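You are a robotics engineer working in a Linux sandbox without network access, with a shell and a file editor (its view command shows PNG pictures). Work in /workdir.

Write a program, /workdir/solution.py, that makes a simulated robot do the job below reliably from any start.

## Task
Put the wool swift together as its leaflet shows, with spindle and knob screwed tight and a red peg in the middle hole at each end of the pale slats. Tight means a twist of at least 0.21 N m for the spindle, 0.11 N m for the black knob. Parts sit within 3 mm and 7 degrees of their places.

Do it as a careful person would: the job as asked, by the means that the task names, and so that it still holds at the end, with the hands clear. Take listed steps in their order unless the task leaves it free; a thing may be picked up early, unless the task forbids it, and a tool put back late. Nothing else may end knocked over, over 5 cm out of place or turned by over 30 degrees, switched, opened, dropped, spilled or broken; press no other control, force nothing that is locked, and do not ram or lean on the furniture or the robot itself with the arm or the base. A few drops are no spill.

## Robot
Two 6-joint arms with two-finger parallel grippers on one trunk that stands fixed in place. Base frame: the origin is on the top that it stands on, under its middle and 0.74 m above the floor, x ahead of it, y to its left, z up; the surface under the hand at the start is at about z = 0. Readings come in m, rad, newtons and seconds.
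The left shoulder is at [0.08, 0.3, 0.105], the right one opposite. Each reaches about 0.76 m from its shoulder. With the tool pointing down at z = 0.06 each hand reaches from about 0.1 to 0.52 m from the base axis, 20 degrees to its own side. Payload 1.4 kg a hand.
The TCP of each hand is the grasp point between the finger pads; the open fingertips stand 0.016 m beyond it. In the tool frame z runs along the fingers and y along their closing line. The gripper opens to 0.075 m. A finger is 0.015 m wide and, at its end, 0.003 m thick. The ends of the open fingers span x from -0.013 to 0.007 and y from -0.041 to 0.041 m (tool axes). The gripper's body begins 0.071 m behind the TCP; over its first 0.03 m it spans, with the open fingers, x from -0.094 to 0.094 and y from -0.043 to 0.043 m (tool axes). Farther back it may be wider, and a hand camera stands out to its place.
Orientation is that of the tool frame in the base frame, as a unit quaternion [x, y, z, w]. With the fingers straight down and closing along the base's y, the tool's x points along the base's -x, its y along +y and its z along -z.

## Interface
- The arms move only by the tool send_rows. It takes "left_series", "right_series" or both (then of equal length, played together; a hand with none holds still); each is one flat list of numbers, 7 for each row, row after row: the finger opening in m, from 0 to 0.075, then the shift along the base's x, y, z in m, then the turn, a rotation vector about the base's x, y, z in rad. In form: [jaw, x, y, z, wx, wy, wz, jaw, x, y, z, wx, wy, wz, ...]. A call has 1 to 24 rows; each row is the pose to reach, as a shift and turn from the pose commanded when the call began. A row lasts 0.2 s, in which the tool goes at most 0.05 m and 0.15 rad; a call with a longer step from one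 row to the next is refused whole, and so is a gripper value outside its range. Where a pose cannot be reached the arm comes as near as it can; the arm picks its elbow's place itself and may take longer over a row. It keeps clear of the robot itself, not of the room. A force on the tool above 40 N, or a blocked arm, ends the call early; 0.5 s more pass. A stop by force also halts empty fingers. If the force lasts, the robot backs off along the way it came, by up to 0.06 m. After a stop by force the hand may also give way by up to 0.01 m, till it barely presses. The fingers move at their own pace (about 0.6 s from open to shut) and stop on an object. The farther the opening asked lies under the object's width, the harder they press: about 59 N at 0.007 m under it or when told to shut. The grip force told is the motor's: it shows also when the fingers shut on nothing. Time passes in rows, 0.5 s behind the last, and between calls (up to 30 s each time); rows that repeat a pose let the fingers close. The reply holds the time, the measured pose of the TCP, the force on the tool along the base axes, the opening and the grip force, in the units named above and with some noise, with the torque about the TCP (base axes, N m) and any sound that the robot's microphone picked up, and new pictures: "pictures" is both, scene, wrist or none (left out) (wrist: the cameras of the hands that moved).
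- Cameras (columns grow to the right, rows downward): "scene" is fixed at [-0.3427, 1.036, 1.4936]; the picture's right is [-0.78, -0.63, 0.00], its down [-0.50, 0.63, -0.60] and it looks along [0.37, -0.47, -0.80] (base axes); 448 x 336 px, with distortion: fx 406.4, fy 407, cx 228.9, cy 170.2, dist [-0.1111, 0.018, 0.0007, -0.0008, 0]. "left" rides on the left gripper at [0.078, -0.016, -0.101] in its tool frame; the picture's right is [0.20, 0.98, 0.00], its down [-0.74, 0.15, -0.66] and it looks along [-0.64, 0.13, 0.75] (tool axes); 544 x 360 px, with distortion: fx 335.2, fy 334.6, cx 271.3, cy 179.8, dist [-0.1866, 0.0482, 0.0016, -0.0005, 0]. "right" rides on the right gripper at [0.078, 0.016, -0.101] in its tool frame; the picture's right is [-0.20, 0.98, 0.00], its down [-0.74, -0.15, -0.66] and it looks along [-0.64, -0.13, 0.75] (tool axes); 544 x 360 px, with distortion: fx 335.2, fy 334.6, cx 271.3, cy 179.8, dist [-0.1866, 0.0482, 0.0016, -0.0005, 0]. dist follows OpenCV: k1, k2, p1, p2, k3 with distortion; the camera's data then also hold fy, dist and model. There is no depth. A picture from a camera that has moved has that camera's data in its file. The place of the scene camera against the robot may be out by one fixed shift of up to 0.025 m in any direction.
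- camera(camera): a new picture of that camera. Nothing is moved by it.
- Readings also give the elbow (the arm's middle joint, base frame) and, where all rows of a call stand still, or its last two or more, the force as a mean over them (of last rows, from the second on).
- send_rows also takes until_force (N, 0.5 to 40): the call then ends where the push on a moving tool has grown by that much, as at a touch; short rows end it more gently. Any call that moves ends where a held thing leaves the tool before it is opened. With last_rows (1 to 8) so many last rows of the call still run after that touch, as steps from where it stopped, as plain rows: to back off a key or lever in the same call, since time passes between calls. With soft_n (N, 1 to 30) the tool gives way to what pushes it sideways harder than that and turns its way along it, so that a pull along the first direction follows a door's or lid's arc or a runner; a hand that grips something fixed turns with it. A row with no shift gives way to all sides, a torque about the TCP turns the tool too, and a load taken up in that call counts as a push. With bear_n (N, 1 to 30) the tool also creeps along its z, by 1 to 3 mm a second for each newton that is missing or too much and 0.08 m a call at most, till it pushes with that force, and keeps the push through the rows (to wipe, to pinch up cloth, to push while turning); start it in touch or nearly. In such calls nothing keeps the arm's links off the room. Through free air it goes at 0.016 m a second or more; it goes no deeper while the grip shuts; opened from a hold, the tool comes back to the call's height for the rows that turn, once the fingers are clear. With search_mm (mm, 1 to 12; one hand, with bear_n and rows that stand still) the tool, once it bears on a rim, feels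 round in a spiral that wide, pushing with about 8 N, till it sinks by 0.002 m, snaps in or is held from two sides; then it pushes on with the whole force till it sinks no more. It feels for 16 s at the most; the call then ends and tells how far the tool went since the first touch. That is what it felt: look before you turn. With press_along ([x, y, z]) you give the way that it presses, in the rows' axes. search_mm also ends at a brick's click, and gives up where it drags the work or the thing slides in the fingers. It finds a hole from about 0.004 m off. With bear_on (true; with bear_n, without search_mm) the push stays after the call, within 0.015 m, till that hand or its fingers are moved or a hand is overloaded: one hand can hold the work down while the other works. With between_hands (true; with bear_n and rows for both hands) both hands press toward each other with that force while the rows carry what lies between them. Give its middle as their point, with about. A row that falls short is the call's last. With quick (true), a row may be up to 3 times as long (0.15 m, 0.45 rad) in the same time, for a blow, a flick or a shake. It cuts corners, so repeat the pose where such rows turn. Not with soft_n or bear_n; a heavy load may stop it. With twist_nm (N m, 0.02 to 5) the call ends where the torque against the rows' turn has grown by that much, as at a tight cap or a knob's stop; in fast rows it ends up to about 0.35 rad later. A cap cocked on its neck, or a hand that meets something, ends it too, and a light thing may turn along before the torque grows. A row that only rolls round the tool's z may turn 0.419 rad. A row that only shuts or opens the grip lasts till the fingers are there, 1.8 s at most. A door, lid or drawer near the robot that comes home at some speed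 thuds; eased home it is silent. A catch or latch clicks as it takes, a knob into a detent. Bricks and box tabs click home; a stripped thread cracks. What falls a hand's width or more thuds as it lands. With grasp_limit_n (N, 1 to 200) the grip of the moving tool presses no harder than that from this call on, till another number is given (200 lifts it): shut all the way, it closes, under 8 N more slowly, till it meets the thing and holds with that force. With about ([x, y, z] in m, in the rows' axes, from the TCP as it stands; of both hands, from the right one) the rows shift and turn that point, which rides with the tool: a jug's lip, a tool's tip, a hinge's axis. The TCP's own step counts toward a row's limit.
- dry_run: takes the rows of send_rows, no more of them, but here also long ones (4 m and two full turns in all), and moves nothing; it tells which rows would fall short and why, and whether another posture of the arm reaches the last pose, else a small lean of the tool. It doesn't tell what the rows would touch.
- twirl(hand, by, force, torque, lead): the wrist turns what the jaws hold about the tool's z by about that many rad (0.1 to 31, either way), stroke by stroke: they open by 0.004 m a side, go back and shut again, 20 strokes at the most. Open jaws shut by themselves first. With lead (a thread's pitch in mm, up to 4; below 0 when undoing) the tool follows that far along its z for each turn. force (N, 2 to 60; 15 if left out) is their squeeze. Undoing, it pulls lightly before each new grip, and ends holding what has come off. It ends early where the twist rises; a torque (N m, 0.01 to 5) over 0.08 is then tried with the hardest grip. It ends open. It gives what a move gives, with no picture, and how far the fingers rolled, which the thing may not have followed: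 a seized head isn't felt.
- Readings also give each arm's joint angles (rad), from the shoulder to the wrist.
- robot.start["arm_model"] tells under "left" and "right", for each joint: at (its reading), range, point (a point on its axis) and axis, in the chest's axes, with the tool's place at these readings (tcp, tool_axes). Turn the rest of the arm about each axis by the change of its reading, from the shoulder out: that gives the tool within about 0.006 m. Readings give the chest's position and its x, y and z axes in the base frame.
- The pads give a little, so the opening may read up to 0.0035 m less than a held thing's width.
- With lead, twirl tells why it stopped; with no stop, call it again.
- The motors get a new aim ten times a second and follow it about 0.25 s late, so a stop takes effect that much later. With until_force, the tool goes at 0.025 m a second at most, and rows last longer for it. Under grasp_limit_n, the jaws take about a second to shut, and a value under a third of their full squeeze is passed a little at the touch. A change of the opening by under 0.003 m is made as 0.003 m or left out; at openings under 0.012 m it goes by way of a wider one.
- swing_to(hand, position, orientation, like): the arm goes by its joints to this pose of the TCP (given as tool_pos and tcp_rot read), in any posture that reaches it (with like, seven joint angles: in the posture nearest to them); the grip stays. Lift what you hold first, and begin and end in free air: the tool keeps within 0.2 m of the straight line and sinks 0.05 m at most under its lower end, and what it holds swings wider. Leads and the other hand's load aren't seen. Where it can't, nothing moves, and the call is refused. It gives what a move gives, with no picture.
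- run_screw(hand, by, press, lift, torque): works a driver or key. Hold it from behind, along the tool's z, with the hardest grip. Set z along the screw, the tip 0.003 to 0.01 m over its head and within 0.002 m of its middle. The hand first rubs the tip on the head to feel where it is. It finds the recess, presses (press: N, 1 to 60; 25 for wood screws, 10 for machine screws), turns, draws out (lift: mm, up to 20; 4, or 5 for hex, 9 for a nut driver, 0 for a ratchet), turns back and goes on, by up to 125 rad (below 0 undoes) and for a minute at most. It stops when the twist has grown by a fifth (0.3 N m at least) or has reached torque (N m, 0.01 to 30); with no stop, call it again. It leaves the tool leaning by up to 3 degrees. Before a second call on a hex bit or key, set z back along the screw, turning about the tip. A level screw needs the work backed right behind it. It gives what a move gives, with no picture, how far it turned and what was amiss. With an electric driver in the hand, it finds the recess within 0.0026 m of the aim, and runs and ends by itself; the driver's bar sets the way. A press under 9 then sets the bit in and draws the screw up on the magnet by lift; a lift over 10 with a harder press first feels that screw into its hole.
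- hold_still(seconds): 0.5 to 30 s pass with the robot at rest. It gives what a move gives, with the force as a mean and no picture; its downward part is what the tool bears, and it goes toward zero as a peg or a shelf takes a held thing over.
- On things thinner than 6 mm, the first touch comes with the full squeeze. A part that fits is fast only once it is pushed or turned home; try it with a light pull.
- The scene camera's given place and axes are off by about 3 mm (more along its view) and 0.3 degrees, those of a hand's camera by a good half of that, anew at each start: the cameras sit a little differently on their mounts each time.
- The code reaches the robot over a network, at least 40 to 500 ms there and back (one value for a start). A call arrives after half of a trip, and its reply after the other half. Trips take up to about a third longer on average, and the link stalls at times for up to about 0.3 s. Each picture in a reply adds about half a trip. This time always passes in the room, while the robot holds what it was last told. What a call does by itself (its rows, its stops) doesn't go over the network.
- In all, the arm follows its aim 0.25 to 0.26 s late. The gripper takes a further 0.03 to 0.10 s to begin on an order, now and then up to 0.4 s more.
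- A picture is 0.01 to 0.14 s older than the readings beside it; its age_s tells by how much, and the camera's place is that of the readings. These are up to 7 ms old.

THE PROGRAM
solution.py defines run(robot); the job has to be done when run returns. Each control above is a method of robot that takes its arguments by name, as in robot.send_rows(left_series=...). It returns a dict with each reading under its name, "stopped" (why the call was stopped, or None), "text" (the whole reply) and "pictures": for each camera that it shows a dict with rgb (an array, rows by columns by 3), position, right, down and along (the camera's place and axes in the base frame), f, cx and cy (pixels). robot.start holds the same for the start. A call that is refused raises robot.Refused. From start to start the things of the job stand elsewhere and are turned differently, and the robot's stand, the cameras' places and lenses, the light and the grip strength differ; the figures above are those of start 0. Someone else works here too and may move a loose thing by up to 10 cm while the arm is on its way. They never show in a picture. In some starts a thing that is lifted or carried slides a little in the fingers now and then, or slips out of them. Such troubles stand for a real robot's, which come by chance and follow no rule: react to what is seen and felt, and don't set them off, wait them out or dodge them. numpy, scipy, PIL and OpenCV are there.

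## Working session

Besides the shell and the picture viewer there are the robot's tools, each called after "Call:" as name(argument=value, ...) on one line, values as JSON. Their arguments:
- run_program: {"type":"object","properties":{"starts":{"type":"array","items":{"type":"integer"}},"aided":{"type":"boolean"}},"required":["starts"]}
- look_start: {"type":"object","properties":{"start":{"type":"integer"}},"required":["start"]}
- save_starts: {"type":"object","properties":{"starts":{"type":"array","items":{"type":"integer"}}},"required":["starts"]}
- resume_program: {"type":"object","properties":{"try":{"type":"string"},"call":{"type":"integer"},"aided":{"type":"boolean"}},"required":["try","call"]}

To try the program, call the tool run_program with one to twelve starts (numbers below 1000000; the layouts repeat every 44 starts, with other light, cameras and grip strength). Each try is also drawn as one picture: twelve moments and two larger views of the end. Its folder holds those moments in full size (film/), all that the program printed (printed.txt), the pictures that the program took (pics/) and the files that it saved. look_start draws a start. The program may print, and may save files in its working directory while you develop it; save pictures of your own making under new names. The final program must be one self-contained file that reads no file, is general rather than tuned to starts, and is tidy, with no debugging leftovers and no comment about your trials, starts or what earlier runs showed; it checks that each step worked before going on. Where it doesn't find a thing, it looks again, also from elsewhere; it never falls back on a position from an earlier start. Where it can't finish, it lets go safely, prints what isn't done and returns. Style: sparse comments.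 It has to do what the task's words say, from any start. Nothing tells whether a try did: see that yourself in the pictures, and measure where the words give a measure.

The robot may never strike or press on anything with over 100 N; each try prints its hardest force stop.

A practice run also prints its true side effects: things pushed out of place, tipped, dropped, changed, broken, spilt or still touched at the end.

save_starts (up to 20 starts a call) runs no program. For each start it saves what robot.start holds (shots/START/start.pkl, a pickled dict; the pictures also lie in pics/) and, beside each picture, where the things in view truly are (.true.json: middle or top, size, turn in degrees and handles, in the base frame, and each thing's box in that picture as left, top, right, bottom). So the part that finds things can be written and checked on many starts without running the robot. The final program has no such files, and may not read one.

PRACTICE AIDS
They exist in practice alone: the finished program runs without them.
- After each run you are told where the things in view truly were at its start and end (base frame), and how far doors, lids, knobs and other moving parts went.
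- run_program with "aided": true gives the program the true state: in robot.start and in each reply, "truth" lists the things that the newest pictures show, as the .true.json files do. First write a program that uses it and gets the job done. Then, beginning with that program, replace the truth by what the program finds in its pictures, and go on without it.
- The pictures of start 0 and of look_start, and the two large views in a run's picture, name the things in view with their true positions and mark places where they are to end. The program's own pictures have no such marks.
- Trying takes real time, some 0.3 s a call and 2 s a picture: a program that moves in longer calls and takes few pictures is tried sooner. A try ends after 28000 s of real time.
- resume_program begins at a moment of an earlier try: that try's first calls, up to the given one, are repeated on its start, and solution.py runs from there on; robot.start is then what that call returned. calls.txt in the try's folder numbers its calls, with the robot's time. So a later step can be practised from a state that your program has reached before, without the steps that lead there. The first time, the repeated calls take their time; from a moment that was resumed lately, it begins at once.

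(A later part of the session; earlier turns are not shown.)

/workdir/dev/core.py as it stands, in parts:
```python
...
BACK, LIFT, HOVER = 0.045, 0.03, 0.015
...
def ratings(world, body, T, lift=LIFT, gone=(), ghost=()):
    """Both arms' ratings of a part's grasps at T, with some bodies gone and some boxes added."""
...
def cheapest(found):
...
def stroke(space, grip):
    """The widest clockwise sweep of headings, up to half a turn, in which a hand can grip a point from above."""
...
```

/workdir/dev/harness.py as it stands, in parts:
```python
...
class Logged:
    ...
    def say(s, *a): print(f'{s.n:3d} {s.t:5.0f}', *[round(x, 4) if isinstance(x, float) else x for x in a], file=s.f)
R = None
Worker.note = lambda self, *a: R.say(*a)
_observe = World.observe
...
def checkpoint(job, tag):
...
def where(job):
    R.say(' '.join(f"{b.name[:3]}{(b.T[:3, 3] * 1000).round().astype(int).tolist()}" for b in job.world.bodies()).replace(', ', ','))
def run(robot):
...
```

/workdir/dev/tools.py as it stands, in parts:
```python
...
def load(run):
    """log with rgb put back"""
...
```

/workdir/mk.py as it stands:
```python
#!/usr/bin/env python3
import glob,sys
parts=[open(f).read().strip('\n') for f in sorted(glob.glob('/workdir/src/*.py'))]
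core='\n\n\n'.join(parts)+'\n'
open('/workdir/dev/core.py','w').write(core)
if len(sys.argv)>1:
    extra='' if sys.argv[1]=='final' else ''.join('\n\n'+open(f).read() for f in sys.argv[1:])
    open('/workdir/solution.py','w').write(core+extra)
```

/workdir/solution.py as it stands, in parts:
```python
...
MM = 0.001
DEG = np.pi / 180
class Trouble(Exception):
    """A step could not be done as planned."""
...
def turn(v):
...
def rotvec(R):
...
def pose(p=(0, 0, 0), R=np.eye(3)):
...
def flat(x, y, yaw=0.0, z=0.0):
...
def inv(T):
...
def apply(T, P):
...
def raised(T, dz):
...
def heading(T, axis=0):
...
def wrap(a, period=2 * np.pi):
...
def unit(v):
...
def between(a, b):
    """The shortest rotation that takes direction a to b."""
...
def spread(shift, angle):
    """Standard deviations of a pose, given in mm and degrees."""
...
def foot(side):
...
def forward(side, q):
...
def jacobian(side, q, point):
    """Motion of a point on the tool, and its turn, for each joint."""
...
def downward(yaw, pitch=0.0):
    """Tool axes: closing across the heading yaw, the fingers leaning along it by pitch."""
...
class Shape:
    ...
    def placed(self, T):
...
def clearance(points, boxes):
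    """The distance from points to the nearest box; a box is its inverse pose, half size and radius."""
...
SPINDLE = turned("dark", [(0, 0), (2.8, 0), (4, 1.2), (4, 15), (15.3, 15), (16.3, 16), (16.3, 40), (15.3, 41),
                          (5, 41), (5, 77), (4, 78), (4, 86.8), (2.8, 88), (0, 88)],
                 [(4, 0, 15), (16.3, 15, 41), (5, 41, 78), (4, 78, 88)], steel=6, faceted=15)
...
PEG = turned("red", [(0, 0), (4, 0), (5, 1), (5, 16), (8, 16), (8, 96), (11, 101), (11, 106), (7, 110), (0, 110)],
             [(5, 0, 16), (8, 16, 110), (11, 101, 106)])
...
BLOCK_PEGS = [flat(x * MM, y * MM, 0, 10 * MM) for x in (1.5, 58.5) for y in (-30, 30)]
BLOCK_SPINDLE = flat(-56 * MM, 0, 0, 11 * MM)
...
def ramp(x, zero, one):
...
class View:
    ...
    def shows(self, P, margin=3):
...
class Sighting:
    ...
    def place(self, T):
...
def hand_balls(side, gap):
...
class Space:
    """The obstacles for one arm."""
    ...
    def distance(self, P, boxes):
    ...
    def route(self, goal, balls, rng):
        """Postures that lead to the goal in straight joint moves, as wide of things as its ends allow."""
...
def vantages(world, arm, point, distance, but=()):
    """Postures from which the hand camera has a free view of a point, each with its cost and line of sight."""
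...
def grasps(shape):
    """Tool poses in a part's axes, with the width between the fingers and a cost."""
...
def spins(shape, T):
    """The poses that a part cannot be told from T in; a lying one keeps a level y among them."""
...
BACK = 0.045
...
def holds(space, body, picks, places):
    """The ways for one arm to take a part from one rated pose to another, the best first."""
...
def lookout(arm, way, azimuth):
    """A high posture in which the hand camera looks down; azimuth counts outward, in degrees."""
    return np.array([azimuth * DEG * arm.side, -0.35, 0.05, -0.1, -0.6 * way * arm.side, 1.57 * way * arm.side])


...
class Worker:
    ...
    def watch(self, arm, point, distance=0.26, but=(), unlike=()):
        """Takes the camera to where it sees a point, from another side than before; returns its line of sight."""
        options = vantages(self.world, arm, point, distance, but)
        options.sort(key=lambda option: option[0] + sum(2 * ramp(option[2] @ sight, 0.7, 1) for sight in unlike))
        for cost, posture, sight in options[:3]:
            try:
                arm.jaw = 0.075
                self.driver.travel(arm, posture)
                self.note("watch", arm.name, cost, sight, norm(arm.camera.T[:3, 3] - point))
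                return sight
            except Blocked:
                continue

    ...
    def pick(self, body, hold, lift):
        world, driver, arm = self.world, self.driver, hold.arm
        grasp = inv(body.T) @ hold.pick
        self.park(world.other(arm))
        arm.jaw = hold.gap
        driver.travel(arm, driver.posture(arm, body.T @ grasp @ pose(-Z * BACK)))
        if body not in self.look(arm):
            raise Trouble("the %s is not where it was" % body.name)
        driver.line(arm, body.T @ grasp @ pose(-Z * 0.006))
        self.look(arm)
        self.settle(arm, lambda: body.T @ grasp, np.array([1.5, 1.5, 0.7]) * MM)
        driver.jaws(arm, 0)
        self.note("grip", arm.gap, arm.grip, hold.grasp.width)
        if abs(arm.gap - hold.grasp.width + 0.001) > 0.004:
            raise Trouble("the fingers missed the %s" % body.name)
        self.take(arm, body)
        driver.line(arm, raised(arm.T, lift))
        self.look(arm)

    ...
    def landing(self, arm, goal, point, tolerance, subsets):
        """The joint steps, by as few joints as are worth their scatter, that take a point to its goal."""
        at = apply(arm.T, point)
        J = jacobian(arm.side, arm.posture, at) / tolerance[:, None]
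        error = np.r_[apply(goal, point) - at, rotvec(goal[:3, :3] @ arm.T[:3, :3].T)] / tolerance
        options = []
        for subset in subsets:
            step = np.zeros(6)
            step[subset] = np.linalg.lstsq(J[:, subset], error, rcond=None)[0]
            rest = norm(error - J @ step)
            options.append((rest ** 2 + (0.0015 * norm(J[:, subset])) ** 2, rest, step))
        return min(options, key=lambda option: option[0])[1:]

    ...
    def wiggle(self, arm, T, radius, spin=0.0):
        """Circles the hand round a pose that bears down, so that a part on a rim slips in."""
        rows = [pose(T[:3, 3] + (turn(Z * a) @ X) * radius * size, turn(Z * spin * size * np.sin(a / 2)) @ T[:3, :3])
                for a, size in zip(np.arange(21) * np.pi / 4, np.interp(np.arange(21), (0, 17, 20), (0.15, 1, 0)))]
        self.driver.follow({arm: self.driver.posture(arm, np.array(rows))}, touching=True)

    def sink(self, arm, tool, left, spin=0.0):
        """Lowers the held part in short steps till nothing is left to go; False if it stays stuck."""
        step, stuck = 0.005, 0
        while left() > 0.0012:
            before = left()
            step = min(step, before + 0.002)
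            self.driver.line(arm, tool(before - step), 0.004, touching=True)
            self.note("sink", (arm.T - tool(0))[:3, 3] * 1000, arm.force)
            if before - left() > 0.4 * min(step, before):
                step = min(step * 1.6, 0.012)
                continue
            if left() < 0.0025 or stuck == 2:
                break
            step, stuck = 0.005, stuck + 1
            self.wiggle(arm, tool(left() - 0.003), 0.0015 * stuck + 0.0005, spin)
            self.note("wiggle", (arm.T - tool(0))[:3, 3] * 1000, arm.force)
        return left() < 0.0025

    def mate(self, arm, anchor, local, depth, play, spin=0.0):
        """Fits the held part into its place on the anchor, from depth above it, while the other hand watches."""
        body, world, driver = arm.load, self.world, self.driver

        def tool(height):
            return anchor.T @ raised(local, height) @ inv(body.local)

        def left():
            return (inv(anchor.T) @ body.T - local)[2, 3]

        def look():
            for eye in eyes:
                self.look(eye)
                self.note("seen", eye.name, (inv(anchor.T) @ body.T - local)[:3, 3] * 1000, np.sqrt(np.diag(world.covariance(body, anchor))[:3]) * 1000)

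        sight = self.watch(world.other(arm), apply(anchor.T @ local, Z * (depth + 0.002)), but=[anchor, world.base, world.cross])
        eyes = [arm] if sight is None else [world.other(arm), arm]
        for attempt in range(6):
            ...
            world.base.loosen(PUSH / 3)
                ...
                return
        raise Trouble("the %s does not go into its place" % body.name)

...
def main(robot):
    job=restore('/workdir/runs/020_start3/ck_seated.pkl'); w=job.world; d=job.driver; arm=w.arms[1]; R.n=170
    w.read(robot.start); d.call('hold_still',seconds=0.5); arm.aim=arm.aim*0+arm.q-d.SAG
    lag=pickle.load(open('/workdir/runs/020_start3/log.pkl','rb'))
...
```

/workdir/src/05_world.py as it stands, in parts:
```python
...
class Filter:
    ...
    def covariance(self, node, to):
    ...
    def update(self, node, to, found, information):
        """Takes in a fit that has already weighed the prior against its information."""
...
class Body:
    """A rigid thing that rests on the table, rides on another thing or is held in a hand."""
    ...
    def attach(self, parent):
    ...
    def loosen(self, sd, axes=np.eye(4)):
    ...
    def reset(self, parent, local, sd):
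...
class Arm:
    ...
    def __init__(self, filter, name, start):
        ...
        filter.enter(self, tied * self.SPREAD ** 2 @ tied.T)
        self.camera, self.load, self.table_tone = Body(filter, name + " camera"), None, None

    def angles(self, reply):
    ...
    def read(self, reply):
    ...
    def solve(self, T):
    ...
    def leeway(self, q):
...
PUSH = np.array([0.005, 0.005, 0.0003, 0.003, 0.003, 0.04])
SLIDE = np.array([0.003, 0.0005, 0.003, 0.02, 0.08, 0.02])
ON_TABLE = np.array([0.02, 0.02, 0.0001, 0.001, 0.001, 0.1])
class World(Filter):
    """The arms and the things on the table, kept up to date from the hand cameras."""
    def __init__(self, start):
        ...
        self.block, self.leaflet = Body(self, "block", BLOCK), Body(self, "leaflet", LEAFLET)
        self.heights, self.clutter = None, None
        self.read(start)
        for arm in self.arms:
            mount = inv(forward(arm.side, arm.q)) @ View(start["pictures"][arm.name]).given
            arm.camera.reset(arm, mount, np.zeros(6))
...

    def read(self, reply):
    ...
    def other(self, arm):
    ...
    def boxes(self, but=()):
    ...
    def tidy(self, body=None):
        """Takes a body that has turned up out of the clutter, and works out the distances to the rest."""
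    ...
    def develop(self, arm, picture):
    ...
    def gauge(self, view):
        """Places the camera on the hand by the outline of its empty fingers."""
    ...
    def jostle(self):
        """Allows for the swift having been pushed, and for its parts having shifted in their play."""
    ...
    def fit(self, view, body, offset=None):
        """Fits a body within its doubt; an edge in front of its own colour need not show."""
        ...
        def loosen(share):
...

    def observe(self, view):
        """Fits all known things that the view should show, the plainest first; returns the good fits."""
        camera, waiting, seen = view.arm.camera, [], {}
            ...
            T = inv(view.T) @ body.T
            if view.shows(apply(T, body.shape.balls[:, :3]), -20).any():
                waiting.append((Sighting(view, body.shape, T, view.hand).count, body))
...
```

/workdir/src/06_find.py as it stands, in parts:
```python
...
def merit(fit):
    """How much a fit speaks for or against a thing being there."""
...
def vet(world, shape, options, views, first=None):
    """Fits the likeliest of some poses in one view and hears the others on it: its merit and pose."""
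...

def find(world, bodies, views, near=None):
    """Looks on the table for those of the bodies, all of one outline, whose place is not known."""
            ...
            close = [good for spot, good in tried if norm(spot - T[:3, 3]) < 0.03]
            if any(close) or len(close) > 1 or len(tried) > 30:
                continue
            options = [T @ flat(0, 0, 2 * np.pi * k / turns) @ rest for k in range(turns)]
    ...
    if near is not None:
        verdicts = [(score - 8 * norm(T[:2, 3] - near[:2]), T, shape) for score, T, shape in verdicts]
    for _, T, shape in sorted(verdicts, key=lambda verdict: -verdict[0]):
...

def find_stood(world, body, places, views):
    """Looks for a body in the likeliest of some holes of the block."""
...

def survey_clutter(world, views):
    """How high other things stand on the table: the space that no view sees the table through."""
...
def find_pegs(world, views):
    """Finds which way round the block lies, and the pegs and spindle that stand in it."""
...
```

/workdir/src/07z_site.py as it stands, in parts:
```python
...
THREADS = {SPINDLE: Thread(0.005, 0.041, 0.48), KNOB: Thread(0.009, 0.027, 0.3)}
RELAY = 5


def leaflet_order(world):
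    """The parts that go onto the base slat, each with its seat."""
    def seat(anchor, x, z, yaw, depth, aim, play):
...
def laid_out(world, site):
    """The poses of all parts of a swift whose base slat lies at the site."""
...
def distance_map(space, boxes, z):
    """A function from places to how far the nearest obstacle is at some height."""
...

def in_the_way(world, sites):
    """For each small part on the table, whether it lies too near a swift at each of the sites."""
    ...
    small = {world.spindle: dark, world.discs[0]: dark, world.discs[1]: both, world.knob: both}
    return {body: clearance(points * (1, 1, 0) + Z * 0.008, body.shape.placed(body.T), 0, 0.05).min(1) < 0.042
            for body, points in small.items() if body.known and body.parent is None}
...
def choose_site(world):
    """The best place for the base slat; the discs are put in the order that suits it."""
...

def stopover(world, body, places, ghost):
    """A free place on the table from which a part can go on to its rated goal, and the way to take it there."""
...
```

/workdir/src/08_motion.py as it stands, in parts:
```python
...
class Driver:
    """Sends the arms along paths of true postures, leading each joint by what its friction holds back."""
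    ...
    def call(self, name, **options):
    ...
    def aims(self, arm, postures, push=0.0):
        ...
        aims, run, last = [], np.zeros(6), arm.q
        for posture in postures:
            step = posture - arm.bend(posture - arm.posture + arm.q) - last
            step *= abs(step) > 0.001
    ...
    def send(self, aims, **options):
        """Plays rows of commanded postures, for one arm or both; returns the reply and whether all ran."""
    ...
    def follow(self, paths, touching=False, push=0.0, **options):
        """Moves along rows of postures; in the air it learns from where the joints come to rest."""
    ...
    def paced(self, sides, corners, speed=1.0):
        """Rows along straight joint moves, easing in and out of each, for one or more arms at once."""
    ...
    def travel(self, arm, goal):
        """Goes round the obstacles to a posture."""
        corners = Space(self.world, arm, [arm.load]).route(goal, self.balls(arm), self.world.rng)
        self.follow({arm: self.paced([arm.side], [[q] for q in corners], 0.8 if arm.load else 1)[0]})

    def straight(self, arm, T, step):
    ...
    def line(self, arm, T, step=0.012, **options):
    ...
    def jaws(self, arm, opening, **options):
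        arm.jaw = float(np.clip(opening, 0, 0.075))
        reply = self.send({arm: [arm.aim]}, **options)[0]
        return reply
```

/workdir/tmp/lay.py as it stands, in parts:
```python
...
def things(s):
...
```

View /workdir/tmp/site0.png

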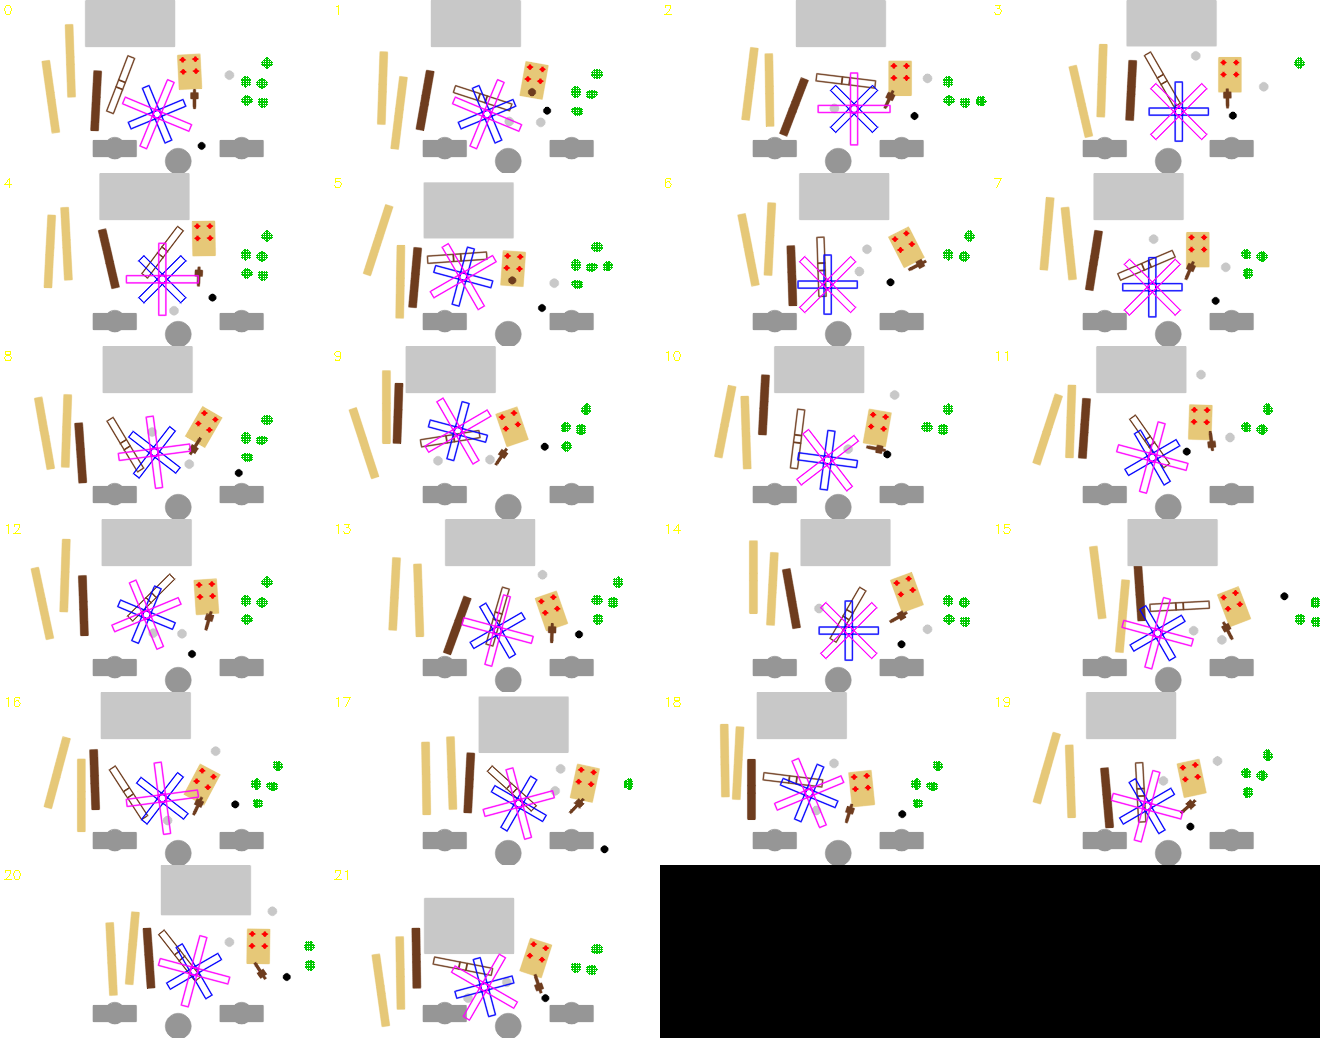

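```bash
cd /workdir && git init -q . 2>/dev/null; printf 'runs\nshots\npics\ntmp/*.png\n' > .gitignore; git add -A >/dev/null 2>&1; git -c user.name=a -c user.email=a@b commit -qm wip; python3 - <<'E'
p='src/07z_site.py'; s=open(p).read()
a=s.index('def stopover(')
s=s[:a]+'''def stopover(world, body, site):
    """A free place on the table from which a part can go on to its seat: the cost, and the way there."""
    poses, order = laid_out(world, site), leaflet_order(world)
    parts = [part for part in poses if part.shape is not PEG or part is body]
    earlier = [part for part in parts[:parts.index(body)] if not part.seat]
    ghost = [box for part in earlier for box in part.shape.placed(poses[part])]
    picks = ratings(world, body, body.T, clearing(body, order.get(body)))
    places = ratings(world, body, poses[body], HOVER + (order[body].depth if body in order else LIFT), earlier, ghost)
    space = Space(world, world.arms[0], [body], [box for part in parts for box in part.shape.placed(poses[part])])
    maps, options = [distance_map(space, space.boxes, z) for z in (0.008, 0.06)], []
    for rest in body.shape.rests:
        upright = len(body.shape.flanks) and abs(rest[2, 2]) > 0.9
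        spots = np.array(list(itertools.product(np.arange(0.1, 0.5, 0.02), np.arange(-0.56, 0.6, 0.02),
                                                np.arange(1 if upright else 12) * np.pi / 6)))
        balls = body.shape.balls[::max(len(body.shape.balls) // 10, 1)]
        P = np.array([apply(flat(*spot) @ rest, balls[:, :3]) for spot in spots])
        room = (np.min([distance(P) for distance in maps], 0) - balls[:, 3]).min(1)
        costs = np.where(room < 0.014, np.inf, 3 * ramp(room, 0.045, 0.014))
        for rating in (picks, places):
            costs += np.min([min(cost.min(), 9) + 25 * np.maximum(
                abs(norm(spots[:, :2] - foot(arm.side)[:2], axis=1) - 0.31) - 0.09, 0)
                for arm, (cost, _, _) in zip(world.arms, rating)], 0)
        for i in np.argsort(costs + world.rng.uniform(0, 1.5, len(spots)))[:15 if upright else 60]:
            if np.isfinite(costs[i]):
                T = flat(*spots[i]) @ rest
                onward = cheapest(holds(world, body, ratings(world, body, T, LIFT, earlier, ghost), places))
                onward = min(onward, 30 + 10 * (1 - rest[2, 2])) + costs[i] / 2
                options += [(hold.cost + onward, hold) for hold in holds(world, body, picks, ratings(world, body, T))[:1]]
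    return min(options, key=lambda option: option[0], default=(np.inf, None))


def clearing(body, seat):
    """How far a part has to be lifted to come free."""
    if seat is None or body.parent is not seat.anchor:
        return LIFT
    return seat.depth + HOVER - (body.local - seat.local)[2, 3]
'''
s=s.replace('def in_the_way(world, sites):','def in_the_way(world, sites, margin=0.042):').replace('0, 0.05).min(1) < 0.042','0, 0.05).min(1) < margin')
open(p,'w').write(s)

p='src/06_find.py'; s=open(p).read()
s=s.replace('def find(world, bodies, views, near=None):','def find(world, bodies, views, near=None, reach=9.0):')
s=s.replace('''            if any(close) or len(close) > 1 or len(tried) > 30:
''','''            if any(close) or len(close) > 1 or len(tried) > 30 or near is not None and norm(T[:2, 3] - near) > reach:
''')
s=s.replace('norm(T[:2, 3] - near[:2]), T, shape)','norm(T[:2, 3] - near), T, shape)')
a=s.index('def find_stood('); b=s.index('def survey_clutter')
s=s[:a]+'''def find_fitted(world, body, places, views):
    """Looks for a body in the likeliest of some places, each given as a parent and a pose on it."""
    places = [(parent, local) for parent, local in places if parent.known
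              and all(norm((other.T - parent.T @ local)[:3, 3]) > 0.003 for other in world.bodies()
                      if other.shape is body.shape)]
    scores = [vet(world, body.shape, [parent.T @ local], views)[0] for parent, local in places]
    if max(scores, default=0) > 0.8:
        body.reset(*places[np.argmax(scores)], spread(0.6, 2))


def refind(world, body, views):
    """Looks close by for a thing that is gone from its place on the table."""
    last, body.known = body.T, False
    find(world, [body], views, last[:2, 3], 0.16)
    found, body.known = body.known, True
    if not len(body.shape.flanks):
        body.local = min(spins(body.shape, body.T), key=lambda T: norm(T - last))
    return found


def respin(world, body, view):
    """Looks for a slat, with all that rides on it, swung round its middle."""
    start, firm, results = body.local, world.P.copy(), []
    body.loosen(np.r_[np.zeros(5), 0.12] + PUSH * (body.parent is None))
    for yaw in np.arange(-6, 7) * 0.25:
        body.local = start @ flat(0, 0, yaw)
        score = merit(world.fit(view, body))
        if score > 0.8:
            score += sum(merit(world.fit(view, rider)) for rider in world.bodies() if rider.parent is body)
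            results.append((score - abs(yaw), body.local))
    body.local = max(results, key=lambda result: result[0], default=(0, start))[1]
    if not results:
        world.P = firm
    return bool(results)


'''+s[b:]
open(p,'w').write(s)

p='src/05_world.py'; s=open(p).read()
s=s.replace('''    def observe(self, view):
        """Fits all known things that the view should show, the plainest first; returns the good fits."""''','''    def observe(self, view, but=()):
        """Fits all known things that the view should show, the plainest first; returns the good fits."""''')
s=s.replace('''            if view.shows(apply(T, body.shape.balls[:, :3]), -20).any():''','''            if body not in but and view.shows(apply(T, body.shape.balls[:, :3]), -20).any():''')
s=s.replace('''        self.heights, self.clutter = None, None
''','''        self.heights, self.clutter = None, None
        self.trace = []
''')
open(p,'w').write(s)

p='src/08_motion.py'; s=open(p).read()
s=s.replace('''        for posture in postures:
            step''','''        for posture, push in zip(postures, np.broadcast_to(push, len(postures))):
            step''')
s=s.replace('''        corners = Space(self.world, arm, [arm.load]).route(goal, self.balls(arm), self.world.rng)
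        self.follow({arm: self.paced([arm.side], [[q] for q in corners], 0.8 if arm.load else 1)[0]})
''','''        corners = Space(self.world, arm, [arm.load]).route(goal, self.balls(arm), self.world.rng)
        self.follow({arm: self.paced([arm.side], [[q] for q in corners], 0.8 if arm.load else 1)[0]})
''')
s=s.replace('''        reply = self.send({arm: [arm.aim]}, **options)[0]
        return reply
''','''        self.send({arm: [arm.aim]}, **options)
''')
open(p,'w').write(s)
E
cat > src/09_skills.py <<'E'
# ---------------------------------------------------------------- looking about

def lookout(arm, way, azimuth):
    """A high posture in which the hand camera looks down; azimuth counts outward, in degrees."""
    return np.array([azimuth * DEG * arm.side, -0.35, 0.05, -0.1, -0.6 * way * arm.side, 1.57 * way * arm.side])


def rest_posture(arm):
    return np.array([70 * DEG * arm.side, -0.35, 0.05, -0.25, 0, 0])


class Scout:
    """Finds the parts and keeps track of them."""

    def __init__(self, robot):
        self.world = World(robot.start)
        self.driver = Driver(robot, self.world)

    def note(self, *words):
        pass

    def look(self, arm):
        """Takes a picture and follows up what has left its place; returns the things seen."""
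        world = self.world
        view = self.view = self.driver.look(arm)
        seen = world.observe(view)
        for body in list(view.missed):
            pivots = body is world.base and world.cross.seat or body is world.lower and body.seat
            if body not in seen and (pivots and respin(world, body, view) or
                                     body.parent is None and body is not world.leaflet and refind(world, body, [view])):
                self.note("followed", body.name, body.T[:3, 3] * 1000)
                seen.update(world.observe(view, seen))
        return seen

    def survey(self):
        world, driver = self.world, self.driver
        for arm in world.arms:
            world.gauge(world.develop(arm, driver.robot.start["pictures"][arm.name]))
        driver.swing({arm: arm.solve(pose(arm.T[:3, 3] + Z * 0.035, downward(0, 0.12))) for arm in world.arms})
        driver.swing({arm: np.array([0, 0, 0, -0.15, 0, 0]) for arm in world.arms})
        views = []
        for stations in zip([(-1, 20), (-1, -15), (1, 50), (1, 20), (1, -12), (1, -40)],
                            [(-1, -15), (-1, 20), (1, -40), (1, -12), (1, 20), (1, 65)]):
            for arm in world.arms:
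                arm.jaw = 0.004
            driver.swing({arm: lookout(arm, *station) for arm, station in zip(world.arms, stations)})
            views += [driver.look(arm) for arm in world.arms]
        last = world.reply
        for arm in world.arms:
            arm.table_tone = np.median([view.table for view in views if view.arm is arm], 0)
        for view in views[:2]:
            world.gauge(view)
        for bodies in ([world.leaflet], [world.block], [world.lower, world.upper], [world.base, world.cross]):
            find(world, bodies, views)
        if world.block.known:
            find_pegs(world, views)
        for step in (world.observe, world.situate):
            for view in views:
                world.read(view.reply)
                step(view)
        world.read(last)
        find_fitted(world, world.spindle, [(world.block, BLOCK_SPINDLE)], views)
        for bodies in ([world.spindle], world.discs, [world.knob]):
            find(world, bodies, views)
        world.heights = survey_clutter(world, views)
        world.tidy()
        for body in world.bodies():
            body.missed = False

    def park(self, arm):
        if abs(arm.posture - rest_posture(arm)).max() > 0.2:
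            self.driver.travel(arm, rest_posture(arm))

    def watch(self, arm, point, distance=0.26, but=(), unlike=()):
        """Takes the camera to where it sees a point, from another side than before; returns its line of sight."""
        options = vantages(self.world, arm, point, distance, but)
        options.sort(key=lambda option: option[0] + sum(2 * ramp(option[2] @ sight, 0.7, 1) for sight in unlike))
        for cost, posture, sight in options[:3]:
            try:
                arm.jaw = 0.075
                self.driver.travel(arm, posture)
                self.note("watch", arm.name, cost, sight, norm(arm.camera.T[:3, 3] - point))
                return sight
            except Blocked:
                continue

    def inspect(self, point, distance, but=(), unlike=()):
        """Looks at a point with the nearer free hand; returns the line of sight and what was seen."""
        for arm in sorted(self.world.arms, key=lambda arm: norm(point - foot(arm.side))):
            if not arm.load:
                if not self.world.other(arm).load:
                    self.park(self.world.other(arm))
                sight = self.watch(arm, point, distance, but, unlike)
                if sight is not None:
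                    return sight, self.look(arm)
        return None, {}

    def locate(self, body, seat):
        """Looks for a part in its seat and round where it last was, then all over the table."""
        world, views, sights = self.world, [], []
        last, body.known = body.T[:3, 3] * (1, 1, 0), False
        spots = [last] * 3 * bool(last.any()) + sorted(
            (np.array([x, y, 0]) for x in (0.15, 0.42) for y in np.arange(-0.55, 0.7, 0.2)),
            key=lambda spot: norm(spot - (last if last.any() else world.block.T[:3, 3])))
        places = [(world.block, hole) for hole in {PEG: BLOCK_PEGS, SPINDLE: [BLOCK_SPINDLE]}.get(body.shape, [])]
        if seat and (seat.anchor.seat or seat.anchor is world.base):
            places += [(seat.anchor, raised(seat.local, height)) for height in (0, 0.005, 0.009)]
        for spot in spots:
            sight, _ = self.inspect(spot, 0.34, unlike=sights * (spot is last))
            if sight is not None:
                views, sights = views[-2:] + [self.view], sights + [sight]
                find_fitted(world, body, places, views)
                find(world, [body], views, last[:2] if last.any() else None)
            if body.known:
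                self.note("located", body.name, body.T[:3, 3] * 1000)
                return
        raise Trouble("the %s is nowhere to be seen" % body.name)


# ---------------------------------------------------------------- handling parts

class Fitter(Scout):
    """Picks parts up, puts them down, fits them and screws them in."""

    def grip(self, body, hold):
        """Closes a hand on a part, steering by its own camera."""
        world, driver, arm = self.world, self.driver, hold.arm
        grasp, planned = inv(body.T) @ hold.pick, body.T
        self.park(world.other(arm))
        arm.jaw = hold.gap
        driver.travel(arm, driver.posture(arm, hold.pick @ pose(-Z * BACK)))
        for back in (0.006, 0):
            self.look(arm)
            if body.missed or norm((body.T - planned)[:3, 3]) > 0.015 or norm(body.T[:3, 0] - planned[:3, 0]) > 0.2:
                raise Trouble("the %s is not where it was" % body.name)
            driver.line(arm, body.T @ grasp @ pose(-Z * back))
        for _ in range(2):
            self.note("settle", (arm.T - body.T @ grasp)[:3, 3] * 1000)
            if (abs(arm.T - body.T @ grasp)[:3, 3] > np.array([1.5, 1.5, 0.7]) * MM).any():
                driver.line(arm, body.T @ grasp)
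        arm.hold = hold
        driver.jaws(arm, 0)
        self.note("grip", arm.gap, hold.grasp.width)
        if not self.gripping(arm):
            raise Trouble("the fingers missed the %s" % body.name)

    @staticmethod
    def gripping(arm):
        return abs(arm.gap - arm.hold.grasp.width + 0.001) < 0.004

    def pick(self, body, hold, lift):
        """Grips and lifts a part; the fingers centre it and turn it flat to their pads."""
        arm = hold.arm
        self.grip(body, hold)
        body.attach(arm)
        R, centre = body.local[:3, :3], apply(inv(body.local), (0, 0, 0.005))
        if len(body.shape.flanks):
            R, centre = between(R[:, 2], unit(R[:, 2] * (1, 0, 1))) @ R, centre * (0, 0, 1)
        else:
            R, centre = between(R[:, 1], Y * np.sign(R[1, 1])) @ R, centre * (1, 0, 1)
        body.local = pose(apply(body.local, centre) * (1, 0, 1) - R @ centre, R)
        body.loosen(np.r_[0.7 * MM, 0.4 * MM, 0.5 * MM, DEG, 2 * DEG, DEG], arm.T)
        arm.load, body.seat = body, None
        self.driver.line(arm, raised(arm.T, lift))
        self.check_load(arm)

    def check_load(self, arm):
        """Makes sure that the part is still in the hand, and sees how it lies there."""
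        if not self.gripping(arm):
            raise Trouble("the %s has slipped out of the fingers" % arm.load.name)
        arm.load.loosen(SLIDE / 6, arm.T)
        self.look(arm)
        if arm.load.missed:
            arm.load.loosen(SLIDE * 2, arm.T)
            self.look(arm)

    def carry(self, arm, T, height):
        """Takes the held part to some height over a pose; returns that pose, turned as the hold needs it."""
        body = arm.load
        T = min(spins(body.shape, T), key=lambda spin: norm(spin @ inv(body.local) - arm.hold.place))
        self.driver.travel(arm, self.driver.posture(arm, raised(T, height) @ inv(body.local)))
        self.check_load(arm)
        return T

    def put(self, arm, T):
        """Sets the held part down on the table."""
        body, driver = arm.load, self.driver
        T = self.carry(arm, T, LIFT)
        if clearance(apply(T, body.shape.balls[:, :3]), self.world.boxes([body]), body.shape.balls[:, 3]).min() < 0:
            raise Trouble("something lies where the %s should go" % body.name)
        driver.line(arm, raised(T, 0.005) @ inv(body.local))
        for _ in range(2):
            if (body.T - T)[2, 3] > 0.001:
                driver.line(arm, raised(T, -0.0015) @ inv(body.local), 0.004, touching=True)
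        self.let_go(arm)
        body.reset(None, pose(body.T[:3, 3] * (1, 1, 0) + Z * T[2, 3], T[:3, :3]), ON_TABLE / 4)
        self.back_off(arm)

    def let_go(self, arm):
        self.driver.jaws(arm, arm.hold.parting)
        arm.load = None

    def back_off(self, arm):
        self.driver.line(arm, arm.T @ pose(-Z * BACK))
        return self.look(arm)

    def withdraw(self, arm):
        """Takes a hand, with what it holds, straight out from among things."""
        for _ in range(6):
            if Space(self.world, arm, [arm.load]).room(arm.posture[None], self.driver.balls(arm), False)[0] > 0.008:
                return
            ways = [raised(arm.T, 0.015)] + [arm.T @ pose(-Z * 0.015)] * (not arm.load)
            ways = [T for T in ways if arm.leeway(arm.solve(T)) > 0.03]
            if ways:
                self.driver.line(arm, ways[-1])

    def landing(self, arm, goal, point, tolerance, subsets):
        """The joint steps, by as few joints as are worth their scatter, that take a point to its goal."""
        at = apply(arm.T, point)
        J = jacobian(arm.side, arm.posture, at) / tolerance[:, None]
        error = np.r_[apply(goal, point) - at, rotvec(goal[:3, :3] @ arm.T[:3, :3].T)] / tolerance
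        options = []
        for subset in subsets:
            step = np.zeros(6)
            step[subset] = np.linalg.lstsq(J[:, subset], error, rcond=None)[0]
            rest = norm(error - J @ step)
            options.append((rest ** 2 + (0.0015 * norm(J[:, subset])) ** 2, rest, step))
        return min(options, key=lambda option: option[0])[1:]

    def align(self, arm, goal, tolerance, height, look):
        """Hovers where the shoulder alone will lower the held part to its goal; returns that step."""
        subsets = [[1, *more] for n in range(1, 6) for more in itertools.combinations((0, 2, 3, 4, 5), n)]
        fresh, point = False, arm.load.local[:3, 3]
        for attempt in range(10):
            rest, drop = self.landing(arm, goal(), point, tolerance, [[1]])
            if attempt == 0 or rest < 1 + 0.08 * attempt and not fresh:
                look()
                rest, drop = self.landing(arm, goal(), point, tolerance, [[1]])
                fresh = rest < 3
            self.note("align", attempt, round(rest, 2), (apply(forward(arm.side, arm.posture + drop), point) - apply(inv(arm.stand) @ goal(), point)) * 1000, round(drop[1] * 1000))
            if rest < 1 + 0.08 * attempt:
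                break
            step = self.landing(arm, goal(), point, tolerance, subsets)[1]
            hover = step[1] + height / jacobian(arm.side, arm.posture, apply(arm.T, point))[2, 1]
            step[1] = hover if abs(hover) > 0.008 else 0
            run_up = np.array([0.02, 0.02, 0.03, 0.03, 0.025, 0.025]) * (step != 0)
            self.driver.follow({arm: [arm.posture + step - run_up * t for t in (1, 1, 0.5, 0.2, 0)]})
        return self.landing(arm, goal(), point, tolerance, [[1]])[1]

    def wiggle(self, arm, T, radius, spin):
        """Circles the hand round a pose that bears down, so that a part on a rim slips in."""
        rows = [pose(T[:3, 3] + (turn(Z * a) @ X) * radius * size, turn(Z * spin * size * np.sin(a / 2)) @ T[:3, :3])
                for a, size in zip(np.arange(21) * np.pi / 4, np.interp(np.arange(21), (0, 17, 20), (0.15, 1, 0)))]
        self.driver.follow({arm: self.driver.posture(arm, np.array(rows))}, touching=True)

    def sink(self, arm, tool, left):
        """Lowers the held part in short steps till nothing is left to go; False if it stays stuck."""
        step, stuck = 0.005, 0
        while left() > 0.0012:
            before = left()
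            step = min(step, before + 0.002)
            self.driver.line(arm, tool(before - step), 0.004, touching=True)
            self.note("sink", (arm.T - tool(0))[:3, 3] * 1000, np.array(arm.force))
            if before - left() > 0.4 * min(step, before):
                step = min(step * 1.6, 0.012)
                continue
            if left() < 0.0025 or stuck == 2:
                break
            step, stuck = 0.005, stuck + 1
            self.wiggle(arm, tool(left() - 0.003), 0.0015 * stuck + 0.0005, 0.03 * (not len(arm.load.shape.flanks)))
            self.note("wiggle", (arm.T - tool(0))[:3, 3] * 1000, np.array(arm.force))
        return left() < 0.0025

    def mate(self, arm, seat, rest):
        """Fits the held part into its seat, down to some height above it, while the other hand watches."""
        body, anchor, world, driver = arm.load, seat.anchor, self.world, self.driver
        depth = seat.depth - rest

        def tool(height):
            return anchor.T @ raised(seat.local, rest + height) @ inv(body.local)

        def left():
            return (inv(anchor.T) @ body.T - seat.local)[2, 3] - rest

        def look():
            for eye in eyes:
                self.look(eye)
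                self.note("seen", eye.name, (inv(anchor.T) @ body.T - seat.local)[:3, 3] * 1000, np.sqrt(np.diag(world.covariance(body, anchor))[:3]) * 1000)

        mouth = apply(anchor.T @ seat.local, Z * (seat.depth + 0.002))
        sight = self.watch(world.other(arm), mouth, but=[anchor, world.base, world.cross, world.spindle])
        eyes = [arm] if sight is None else [world.other(arm), arm]
        tolerance = np.r_[np.ones(3) * seat.aim[0] * MM, np.array([1.5, 1.5, seat.aim[1]]) * DEG]
        for _ in range(4):
            driver.line(arm, tool(depth + 0.006))
            step = self.align(arm, lambda: tool(depth), tolerance, 0.005, look)
            driver.follow({arm: [arm.posture + step * t for t in (0.5, 1, 1.5)]}, touching=True)
            self.note("entry", (inv(anchor.T) @ body.T - seat.local)[:3, 3] * 1000, np.array(arm.force))
            self.sink(arm, tool, left)
            world.jostle()
            body.loosen(SLIDE / 6, arm.T)
            look()
            if left() < 0.0025:
                return
        raise Trouble("the %s does not go into its place" % body.name)

    def wind(self, arm, axis, angles, push=0.0, **options):
        """Turns the hand clockwise about an upright axis, following the thread; False if it is stopped."""
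        rows = axis @ np.array([flat(0, 0, -a, -a * LEAD) for a in angles]) @ inv(axis) @ arm.T
        try:
            self.driver.follow({arm: self.driver.posture(arm, rows)}, touching=True, push=push, **options)
        except Stopped as stop:
            if "torque" not in str(stop):
                raise
            return False
        return True

    def start_thread(self, arm, axis):
        """Gives the held part a first turn, as far as the hand can, so that it stays on when let go."""
        angles = np.arange(1, 25) * 0.1
        q = arm.solve(axis @ np.array([flat(0, 0, -a) for a in angles]) @ inv(axis) @ arm.T)
        ok = arm.leeway(q) > 0.1
        ok[ok] = Space(self.world, arm, [arm.load]).room(q[ok], hand_balls(arm.side, arm.hold.parting)) > 0.002
        angles = angles[np.cumprod(ok) > 0]
        self.note("start thread", len(angles))
        if len(angles):
            self.wind(arm, axis, np.r_[angles, angles[-1]], np.r_[np.full(len(angles), 5), 0], twist_nm=0.2)

    def tighten(self, arm, axis, span, torque):
        """Twists on in small steps; True once the wrist has borne the torque, or nearly that for long."""
        start, strain = arm.T, 0
        for angle in np.arange(0.04, min(span, 0.9), 0.04):
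            goal = self.driver.posture(arm, axis @ flat(0, 0, -angle) @ inv(axis) @ start)
            self.driver.follow({arm: [goal]}, touching=True, push=BEARING)
            self.note("tighten", angle, wrap(heading(start) - heading(arm.T)), arm.torque[2], arm.force[2])
            strain += 1 if arm.torque[2] > torque else 0.25 * (arm.torque[2] > 0.7 * torque)
            if strain >= 2:
                break
        self.driver.follow({arm: [arm.posture]}, touching=True)
        return strain >= 2

    def screw(self, body, seat):
        """Screws a part that stands in its thread home and tight, stroke by stroke."""
        world, driver, thread = self.world, self.driver, THREADS[body.shape]

        def axis():
            return pose(apply(seat.anchor.T, seat.local[:3, 3]))

        def height():
            return (body.T - axis())[2, 3]

        def grip(yaw):
            return axis() @ pose(Z * (height() + thread.grip), downward(yaw))

        sweeps = {arm: stroke(Space(world, arm), grip(0)[:3, 3]) for arm in world.arms}
        arm = max(sweeps, key=lambda arm: -np.diff(sweeps[arm])[0] - norm(axis()[:3, 3] - foot(arm.side)))
        first, last = sweeps[arm]
        if first - last < 0.6:
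            raise Trouble("neither hand can turn the %s" % body.name)
        self.park(world.other(arm))
        arm.jaw = 0.056
        driver.travel(arm, driver.posture(arm, raised(grip(first), 0.003)))
        for _ in range(int(1.6 * thread.length / LEAD / (first - last)) + 6):
            world.jostle()
            body.loosen(np.r_[0.2 * MM, 0.2 * MM, 0.4 * MM, 0.3 * DEG, 0.3 * DEG, 0])
            self.look(arm)
            self.note("stroke", first - last, (inv(seat.anchor.T) @ body.T - seat.local)[:3, 3] * 1000, (arm.T - grip(first))[:3, 3] * 1000, world.base.T[:2, 3] * 1000, heading(world.base.T) / DEG)
            if norm((arm.T - grip(first))[:3, 3]) > 0.002:
                driver.line(arm, grip(first))
            driver.jaws(arm, 0)
            if abs(arm.gap - 0.031) > 0.004:
                raise Trouble("the fingers missed the %s" % body.name)
            before, near = heading(arm.T), height() < 0.0013
            angles = np.linspace(0, first - last, int((first - last) / (0.07 if near else 0.142)) + 2)[1:]
            pushes = np.r_[np.full(len(angles), BEARING if near else 5), 0]
            free = self.wind(arm, axis(), np.r_[angles, angles[-1]], pushes, twist_nm=0.45 * thread.torque)
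            turned = wrap(before - heading(arm.T) - 1.5) + 1.5
            self.note("  turned", turned, np.array(arm.torque), np.array(arm.force))
            tight = not free and self.tighten(arm, axis(), first - last - turned + 0.15, thread.torque)
            body.local = raised(body.local, -turned * LEAD)
            driver.jaws(arm, 0.056)
            if tight:
                world.jostle()
                self.withdraw(arm)
                return
            yaws = np.linspace(first - wrap(before - heading(arm.T) - 1.5) - 1.5, first, 12)[1:]
            driver.follow({arm: driver.posture(arm, np.array([grip(yaw) for yaw in yaws]))}, quick=True)
        raise Trouble("the %s does not get tight" % body.name)
E
cat > src/10_task.py <<'E'
# ---------------------------------------------------------------- the job

def seated(body, seat):
    """Whether a part lies in its seat, as far as the cameras have seen."""
    if not body.known or body.missed or body.parent is not seat.anchor:
        return False
    offset = inv(seat.local) @ body.local
    return norm(offset[:3, 3]) < 0.0025 and offset[2, 2] > np.cos(5 * DEG)


class Builder(Fitter):
    """Follows the leaflet, trying each step anew from whatever state a mishap has left."""

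    def __init__(self, robot):
        super().__init__(robot)
        self.site, self.tried = None, []

    def persist(self, step, *arguments):
        for attempt in range(TRIES):
            try:
                if attempt:
                    self.recover(attempt % 2 == 0)
                return step(*arguments)
            except Trouble as trouble:
                last = trouble
                self.note("TROUBLE", trouble)
                print("Trying again: %s." % trouble)
        raise last

    def recover(self, afresh):
        """Frees the hands; a part that is still held is put down if the step is to start afresh."""
        self.driver.call("hold_still", seconds=0.5)
        self.world.jostle()
        for arm in self.world.arms:
            if arm.load and not self.gripping(arm):
                arm.load.attach(None)
                arm.load.known, arm.load = False, None
            if not arm.load and not arm.jaw:
                self.driver.jaws(arm, max(arm.hold.gap, arm.gap + 0.012))
            self.withdraw(arm)
        for arm in self.world.arms:
            if arm.load and afresh:
                self.set_aside(arm)

    def set_aside(self, arm):
        """Puts the held part down on a free place."""
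        body = arm.load
        self.park(self.world.other(arm))
        _, hold = stopover(self.world, body, self.site, arm)
        if hold is None:
            raise Trouble("there is no place to put the %s down" % body.name)
        arm.hold = arm.hold._replace(place=hold.place, parting=hold.parting)
        self.put(arm, hold.place @ body.local)

    def move(self, body, hold, seat):
        self.pick(body, hold, clearing(body, seat))
        self.put(hold.arm, hold.place @ inv(hold.grasp.tool))

    def fetch(self, body, seat, target, drop):
        """Gets a part into a hand that can take it to the target, by way of other places if need be."""
        world = self.world
        for _ in range(4):
            if isinstance(body.parent, Arm):
                return body.parent
            picks, places = ratings(world, body, body.T, clearing(body, seat)), ratings(world, body, target, drop)
            ways = [hold._replace(cost=hold.cost + sum(
                1.5 for arm, tool in self.tried if arm is hold.arm and np.allclose(tool, hold.grasp.tool)))
                for hold in holds(world, body, picks, places)]
            ways.sort(key=lambda hold: hold.cost)
            cost, detour = stopover(world, body, self.site) if cheapest(ways) > RELAY else (np.inf, None)
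            self.note("fetch", body.name, cheapest(ways), cost)
            if cost + 2 < cheapest(ways):
                self.move(body, detour, seat)
            elif ways:
                self.note("hold", ways[0].arm.name, ways[0].grasp.tool[:3, 3] * 1000, np.arctan2(ways[0].grasp.tool[0, 2], -ways[0].grasp.tool[2, 2]), ways[0].gap)
                self.tried.append((ways[0].arm, ways[0].grasp.tool))
                self.pick(body, ways[0], clearing(body, seat))
            else:
                break
        raise Trouble("the %s cannot be taken to its place" % body.name)

    def clear_site(self, margin):
        """Moves small parts out of the way of the swift."""
        world = self.world
        for body, crowded in in_the_way(world, np.array([(*self.site[:2, 3], heading(self.site))]), margin).items():
            if crowded[0] and not any(arm.load for arm in world.arms):
                if body.missed:
                    self.locate(body, None)
                hold = stopover(world, body, self.site)[1]
                if hold:
                    self.move(body, hold, None)

    def lay_base(self):
        world, base = self.world, self.world.base
        for arm in world.arms:
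            if arm.load:
                self.set_aside(arm)
        if not base.known or base.missed:
            self.locate(base, None)
        self.site = choose_site(world)
        self.note("site", self.site[:2, 3] * 1000, heading(self.site) / DEG)
        self.clear_site(0.042)
        if norm(self.site - base.T) > 0.05:
            self.put(self.fetch(base, None, self.site, LIFT), self.site)
        if base.missed:
            raise Trouble("the base slat is not where it was put")

    def install(self, body, seat):
        """Takes a part from wherever it is into its seat, and checks that it stays there."""
        world, thread = self.world, THREADS.get(body.shape)
        if world.base.missed:
            self.regain_base()
        if not isinstance(body.parent, Arm) and (not body.known or body.missed):
            self.locate(body, seat)
        self.site = world.base.T
        offset = (body.local - seat.local)[:3, 3]
        started = thread and body.parent is seat.anchor and norm(offset[:2]) < 0.002 and offset[2] < seat.depth
        if not started and not seated(body, seat):
            self.clear_site(0.028)
            arm = self.fetch(body, seat, seat.anchor.T @ seat.local, seat.depth + HOVER)
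            anchor = seat.anchor.T
            turned = seat._replace(local=inv(anchor) @ self.carry(arm, anchor @ seat.local, seat.depth + HOVER))
            self.mate(arm, turned, thread.length if thread else 0)
            if thread and arm.T[2, 2] < -0.85:
                self.park(world.other(arm))
                self.start_thread(arm, pose(apply(seat.anchor.T, seat.local[:3, 3])))
            self.let_go(arm)
            body.attach(seat.anchor)
            body.loosen(np.r_[spread(0.6, 1)[:2], 1.2 * MM, DEG, DEG, DEG])
            world.jostle()
            self.confirm(body, self.back_off(arm))
        if thread:
            self.screw(body, seat)
            self.confirm(body, {})
        self.note("placed", body.name, (body.local - seat.local)[:3, 3] * 1000, np.arccos(min(body.local[2, 2], 1)) / DEG, heading(body.local) / DEG)
        if not seated(body, seat):
            raise Trouble("the %s does not sit right" % body.name)
        if len(body.shape.flanks):
            body.reset(seat.anchor, seat.local, seat.play)
        body.seat = seat._replace(local=min(spins(body.shape, seat.local), key=lambda T: norm(T - body.local)))

    def confirm(self, body, seen):
        """Looks from other sides till a part has been seen where it should be."""
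        sights = []
        for _ in range(3):
            if body in seen:
                return
            sight, seen = self.inspect(apply(body.T, body.shape.balls[:, :3].mean(0)), 0.24, [body], sights)
            sights += [sight] * (sight is not None)
        if body not in seen:
            body.missed = True
            raise Trouble("the %s is not to be seen in its place" % body.name)

    def regain_base(self):
        sights = []
        for _ in range(3):
            if self.world.base.missed:
                sight, _ = self.inspect(self.world.base.T[:3, 3], 0.36, self.world.bodies(), sights)
                sights += [sight] * (sight is not None)

    def next_peg(self):
        """The hole that is hardest to reach, and the best peg for it."""
        world = self.world
        holes = [seat for seat in list(leaflet_order(world).values())[-4:] if not any(
            peg.seat and norm((peg.T - seat.anchor.T @ seat.local)[:3, 3]) < 0.01 for peg in world.pegs)]
        loose = [peg for peg in world.pegs if not peg.seat]
        picks = {peg: ratings(world, peg, peg.T) for peg in loose}
        options = []
        for seat in holes:
            places = ratings(world, loose[0], seat.anchor.T @ seat.local, seat.depth + HOVER)
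            costs = [min(cheapest(holds(world, peg, picks[peg], places)), 50) + 5 * peg.T[0, 3] for peg in loose]
            options.append((min(costs) + 10 * (seat.anchor.T @ seat.local)[0, 3], loose[np.argmin(costs)], seat))
        return max(options, key=lambda option: option[0])[1:]

    def square_up(self):
        """Swings the pale slats, by a peg, to lie midway between the dark ones."""
        world = self.world
        for _ in range(3):
            self.confirm(world.lower, {})
            error = wrap(heading(world.lower.local) - np.pi / 4, np.pi / 2)
            self.note("square", error / DEG)
            if abs(error) < 3 * DEG:
                return
            axis = world.spindle.T
            swing = axis @ flat(0, 0, -error) @ inv(axis)
            ways = [(hold, peg) for peg in world.pegs for hold in holds(
                world, peg, ratings(world, peg, peg.T, 0), ratings(world, peg, swing @ peg.T, 0))[:1]]
            if not ways:
                break
            hold, peg = min(ways, key=lambda way: way[0].cost)
            self.grip(peg, hold)
            shift = (swing @ peg.T - peg.T)[:3, 3]
            self.driver.line(hold.arm, pose(shift) @ hold.arm.T, 0.004, touching=True)
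            world.lower.local = world.lower.local @ flat(0, 0, -error)
            self.let_go(hold.arm)
            world.jostle()
            self.back_off(hold.arm)
        raise Trouble("the pale slats do not lie midway between the dark ones")

    def done(self, what):
        self.tried = []
        print("Done: %s." % what)

    def build(self):
        world = self.world
        if world.heights is None:
            self.survey()
            self.done("survey")
        if self.site is None:
            self.persist(self.lay_base)
            self.done("base slat")
        for index in range(7):
            if not world.discs[0].known and world.discs[1].known:
                world.discs.reverse()
            body, seat = list(leaflet_order(world).items())[index]
            if not body.seat:
                self.persist(self.install, body, seat)
                self.done(body.name)
        while not all(peg.seat for peg in world.pegs):
            self.persist(self.install, *self.next_peg())
            self.done("peg")
        self.persist(self.square_up)
        for arm in world.arms:
            self.park(arm)


def run(robot):
    Builder(robot).build()
E
python3 - <<'E'
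p='/workdir/src/07z_site.py'; s=open(p).read()
s=s.replace("RELAY = 5\n","LEAD = 0.00125 / (2 * np.pi)\nBEARING = 15\nRELAY = 5\nTRIES = 8\n")
s=s.replace('def stopover(world, body, site):','def stopover(world, body, site, holder=None):')
s=s.replace('''    picks = ratings(world, body, body.T, clearing(body, order.get(body)))
''','''    if holder:
        usable = np.array([np.allclose(grasp.tool, holder.hold.grasp.tool) for grasp in grasps(body.shape)])
        picks = [(np.where(usable & (arm is holder), 0, np.inf), usable, usable) for arm in world.arms]
    else:
        picks = ratings(world, body, body.T, clearing(body, order.get(body)))
''')
open(p,'w').write(s)
p='/workdir/src/05_world.py'; s=open(p).read()
s=s.replace('''        self.camera, self.load, self.table_tone = Body(filter, name + " camera"), None, None
''','''        self.camera, self.table_tone = Body(filter, name + " camera"), None
        self.load, self.hold = None, None
''')
open(p,'w').write(s)
p='/workdir/dev/harness.py'; s=open(p).read()
s=s.replace("Worker.note = lambda self, *a: R.say(*a)","""Scout.note = lambda self, *a: R.say(*a)
def _done(self, what):
    self.tried = []; R.say('DONE', what); where(self); checkpoint(self, str(R.n))
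Builder.done = _done""")
s=s.replace("def observe(self, view):\n    seen = _observe(self, view); observe.n += 1","def observe(self, view, but=()):\n    seen = _observe(self, view, but); observe.n += 1")
s=s.replace('''    R.say(' '.join(f"{b.name[:3]}{(b.T[:3, 3] * 1000).round().astype(int).tolist()}" for b in job.world.bodies()).replace(', ', ','))''','''    R.say(' '.join(f"{b.name[:3]}{(b.T[:3, 3] * 1000).round().astype(int).tolist()}" for b in job.world.bodies() if not b.seat).replace(', ', ','))''')
open(p,'w').write(s)
E
cat > dev/full.py <<'E'
def main(robot):
    Builder(robot).build()
E
./mk.py dev/harness.py dev/full.py && python3 -m pyflakes solution.py 2>&1 | head; python3 -c "import solution"
```

```text
python3.13: No module named pyflakesbash: git: command not found
```

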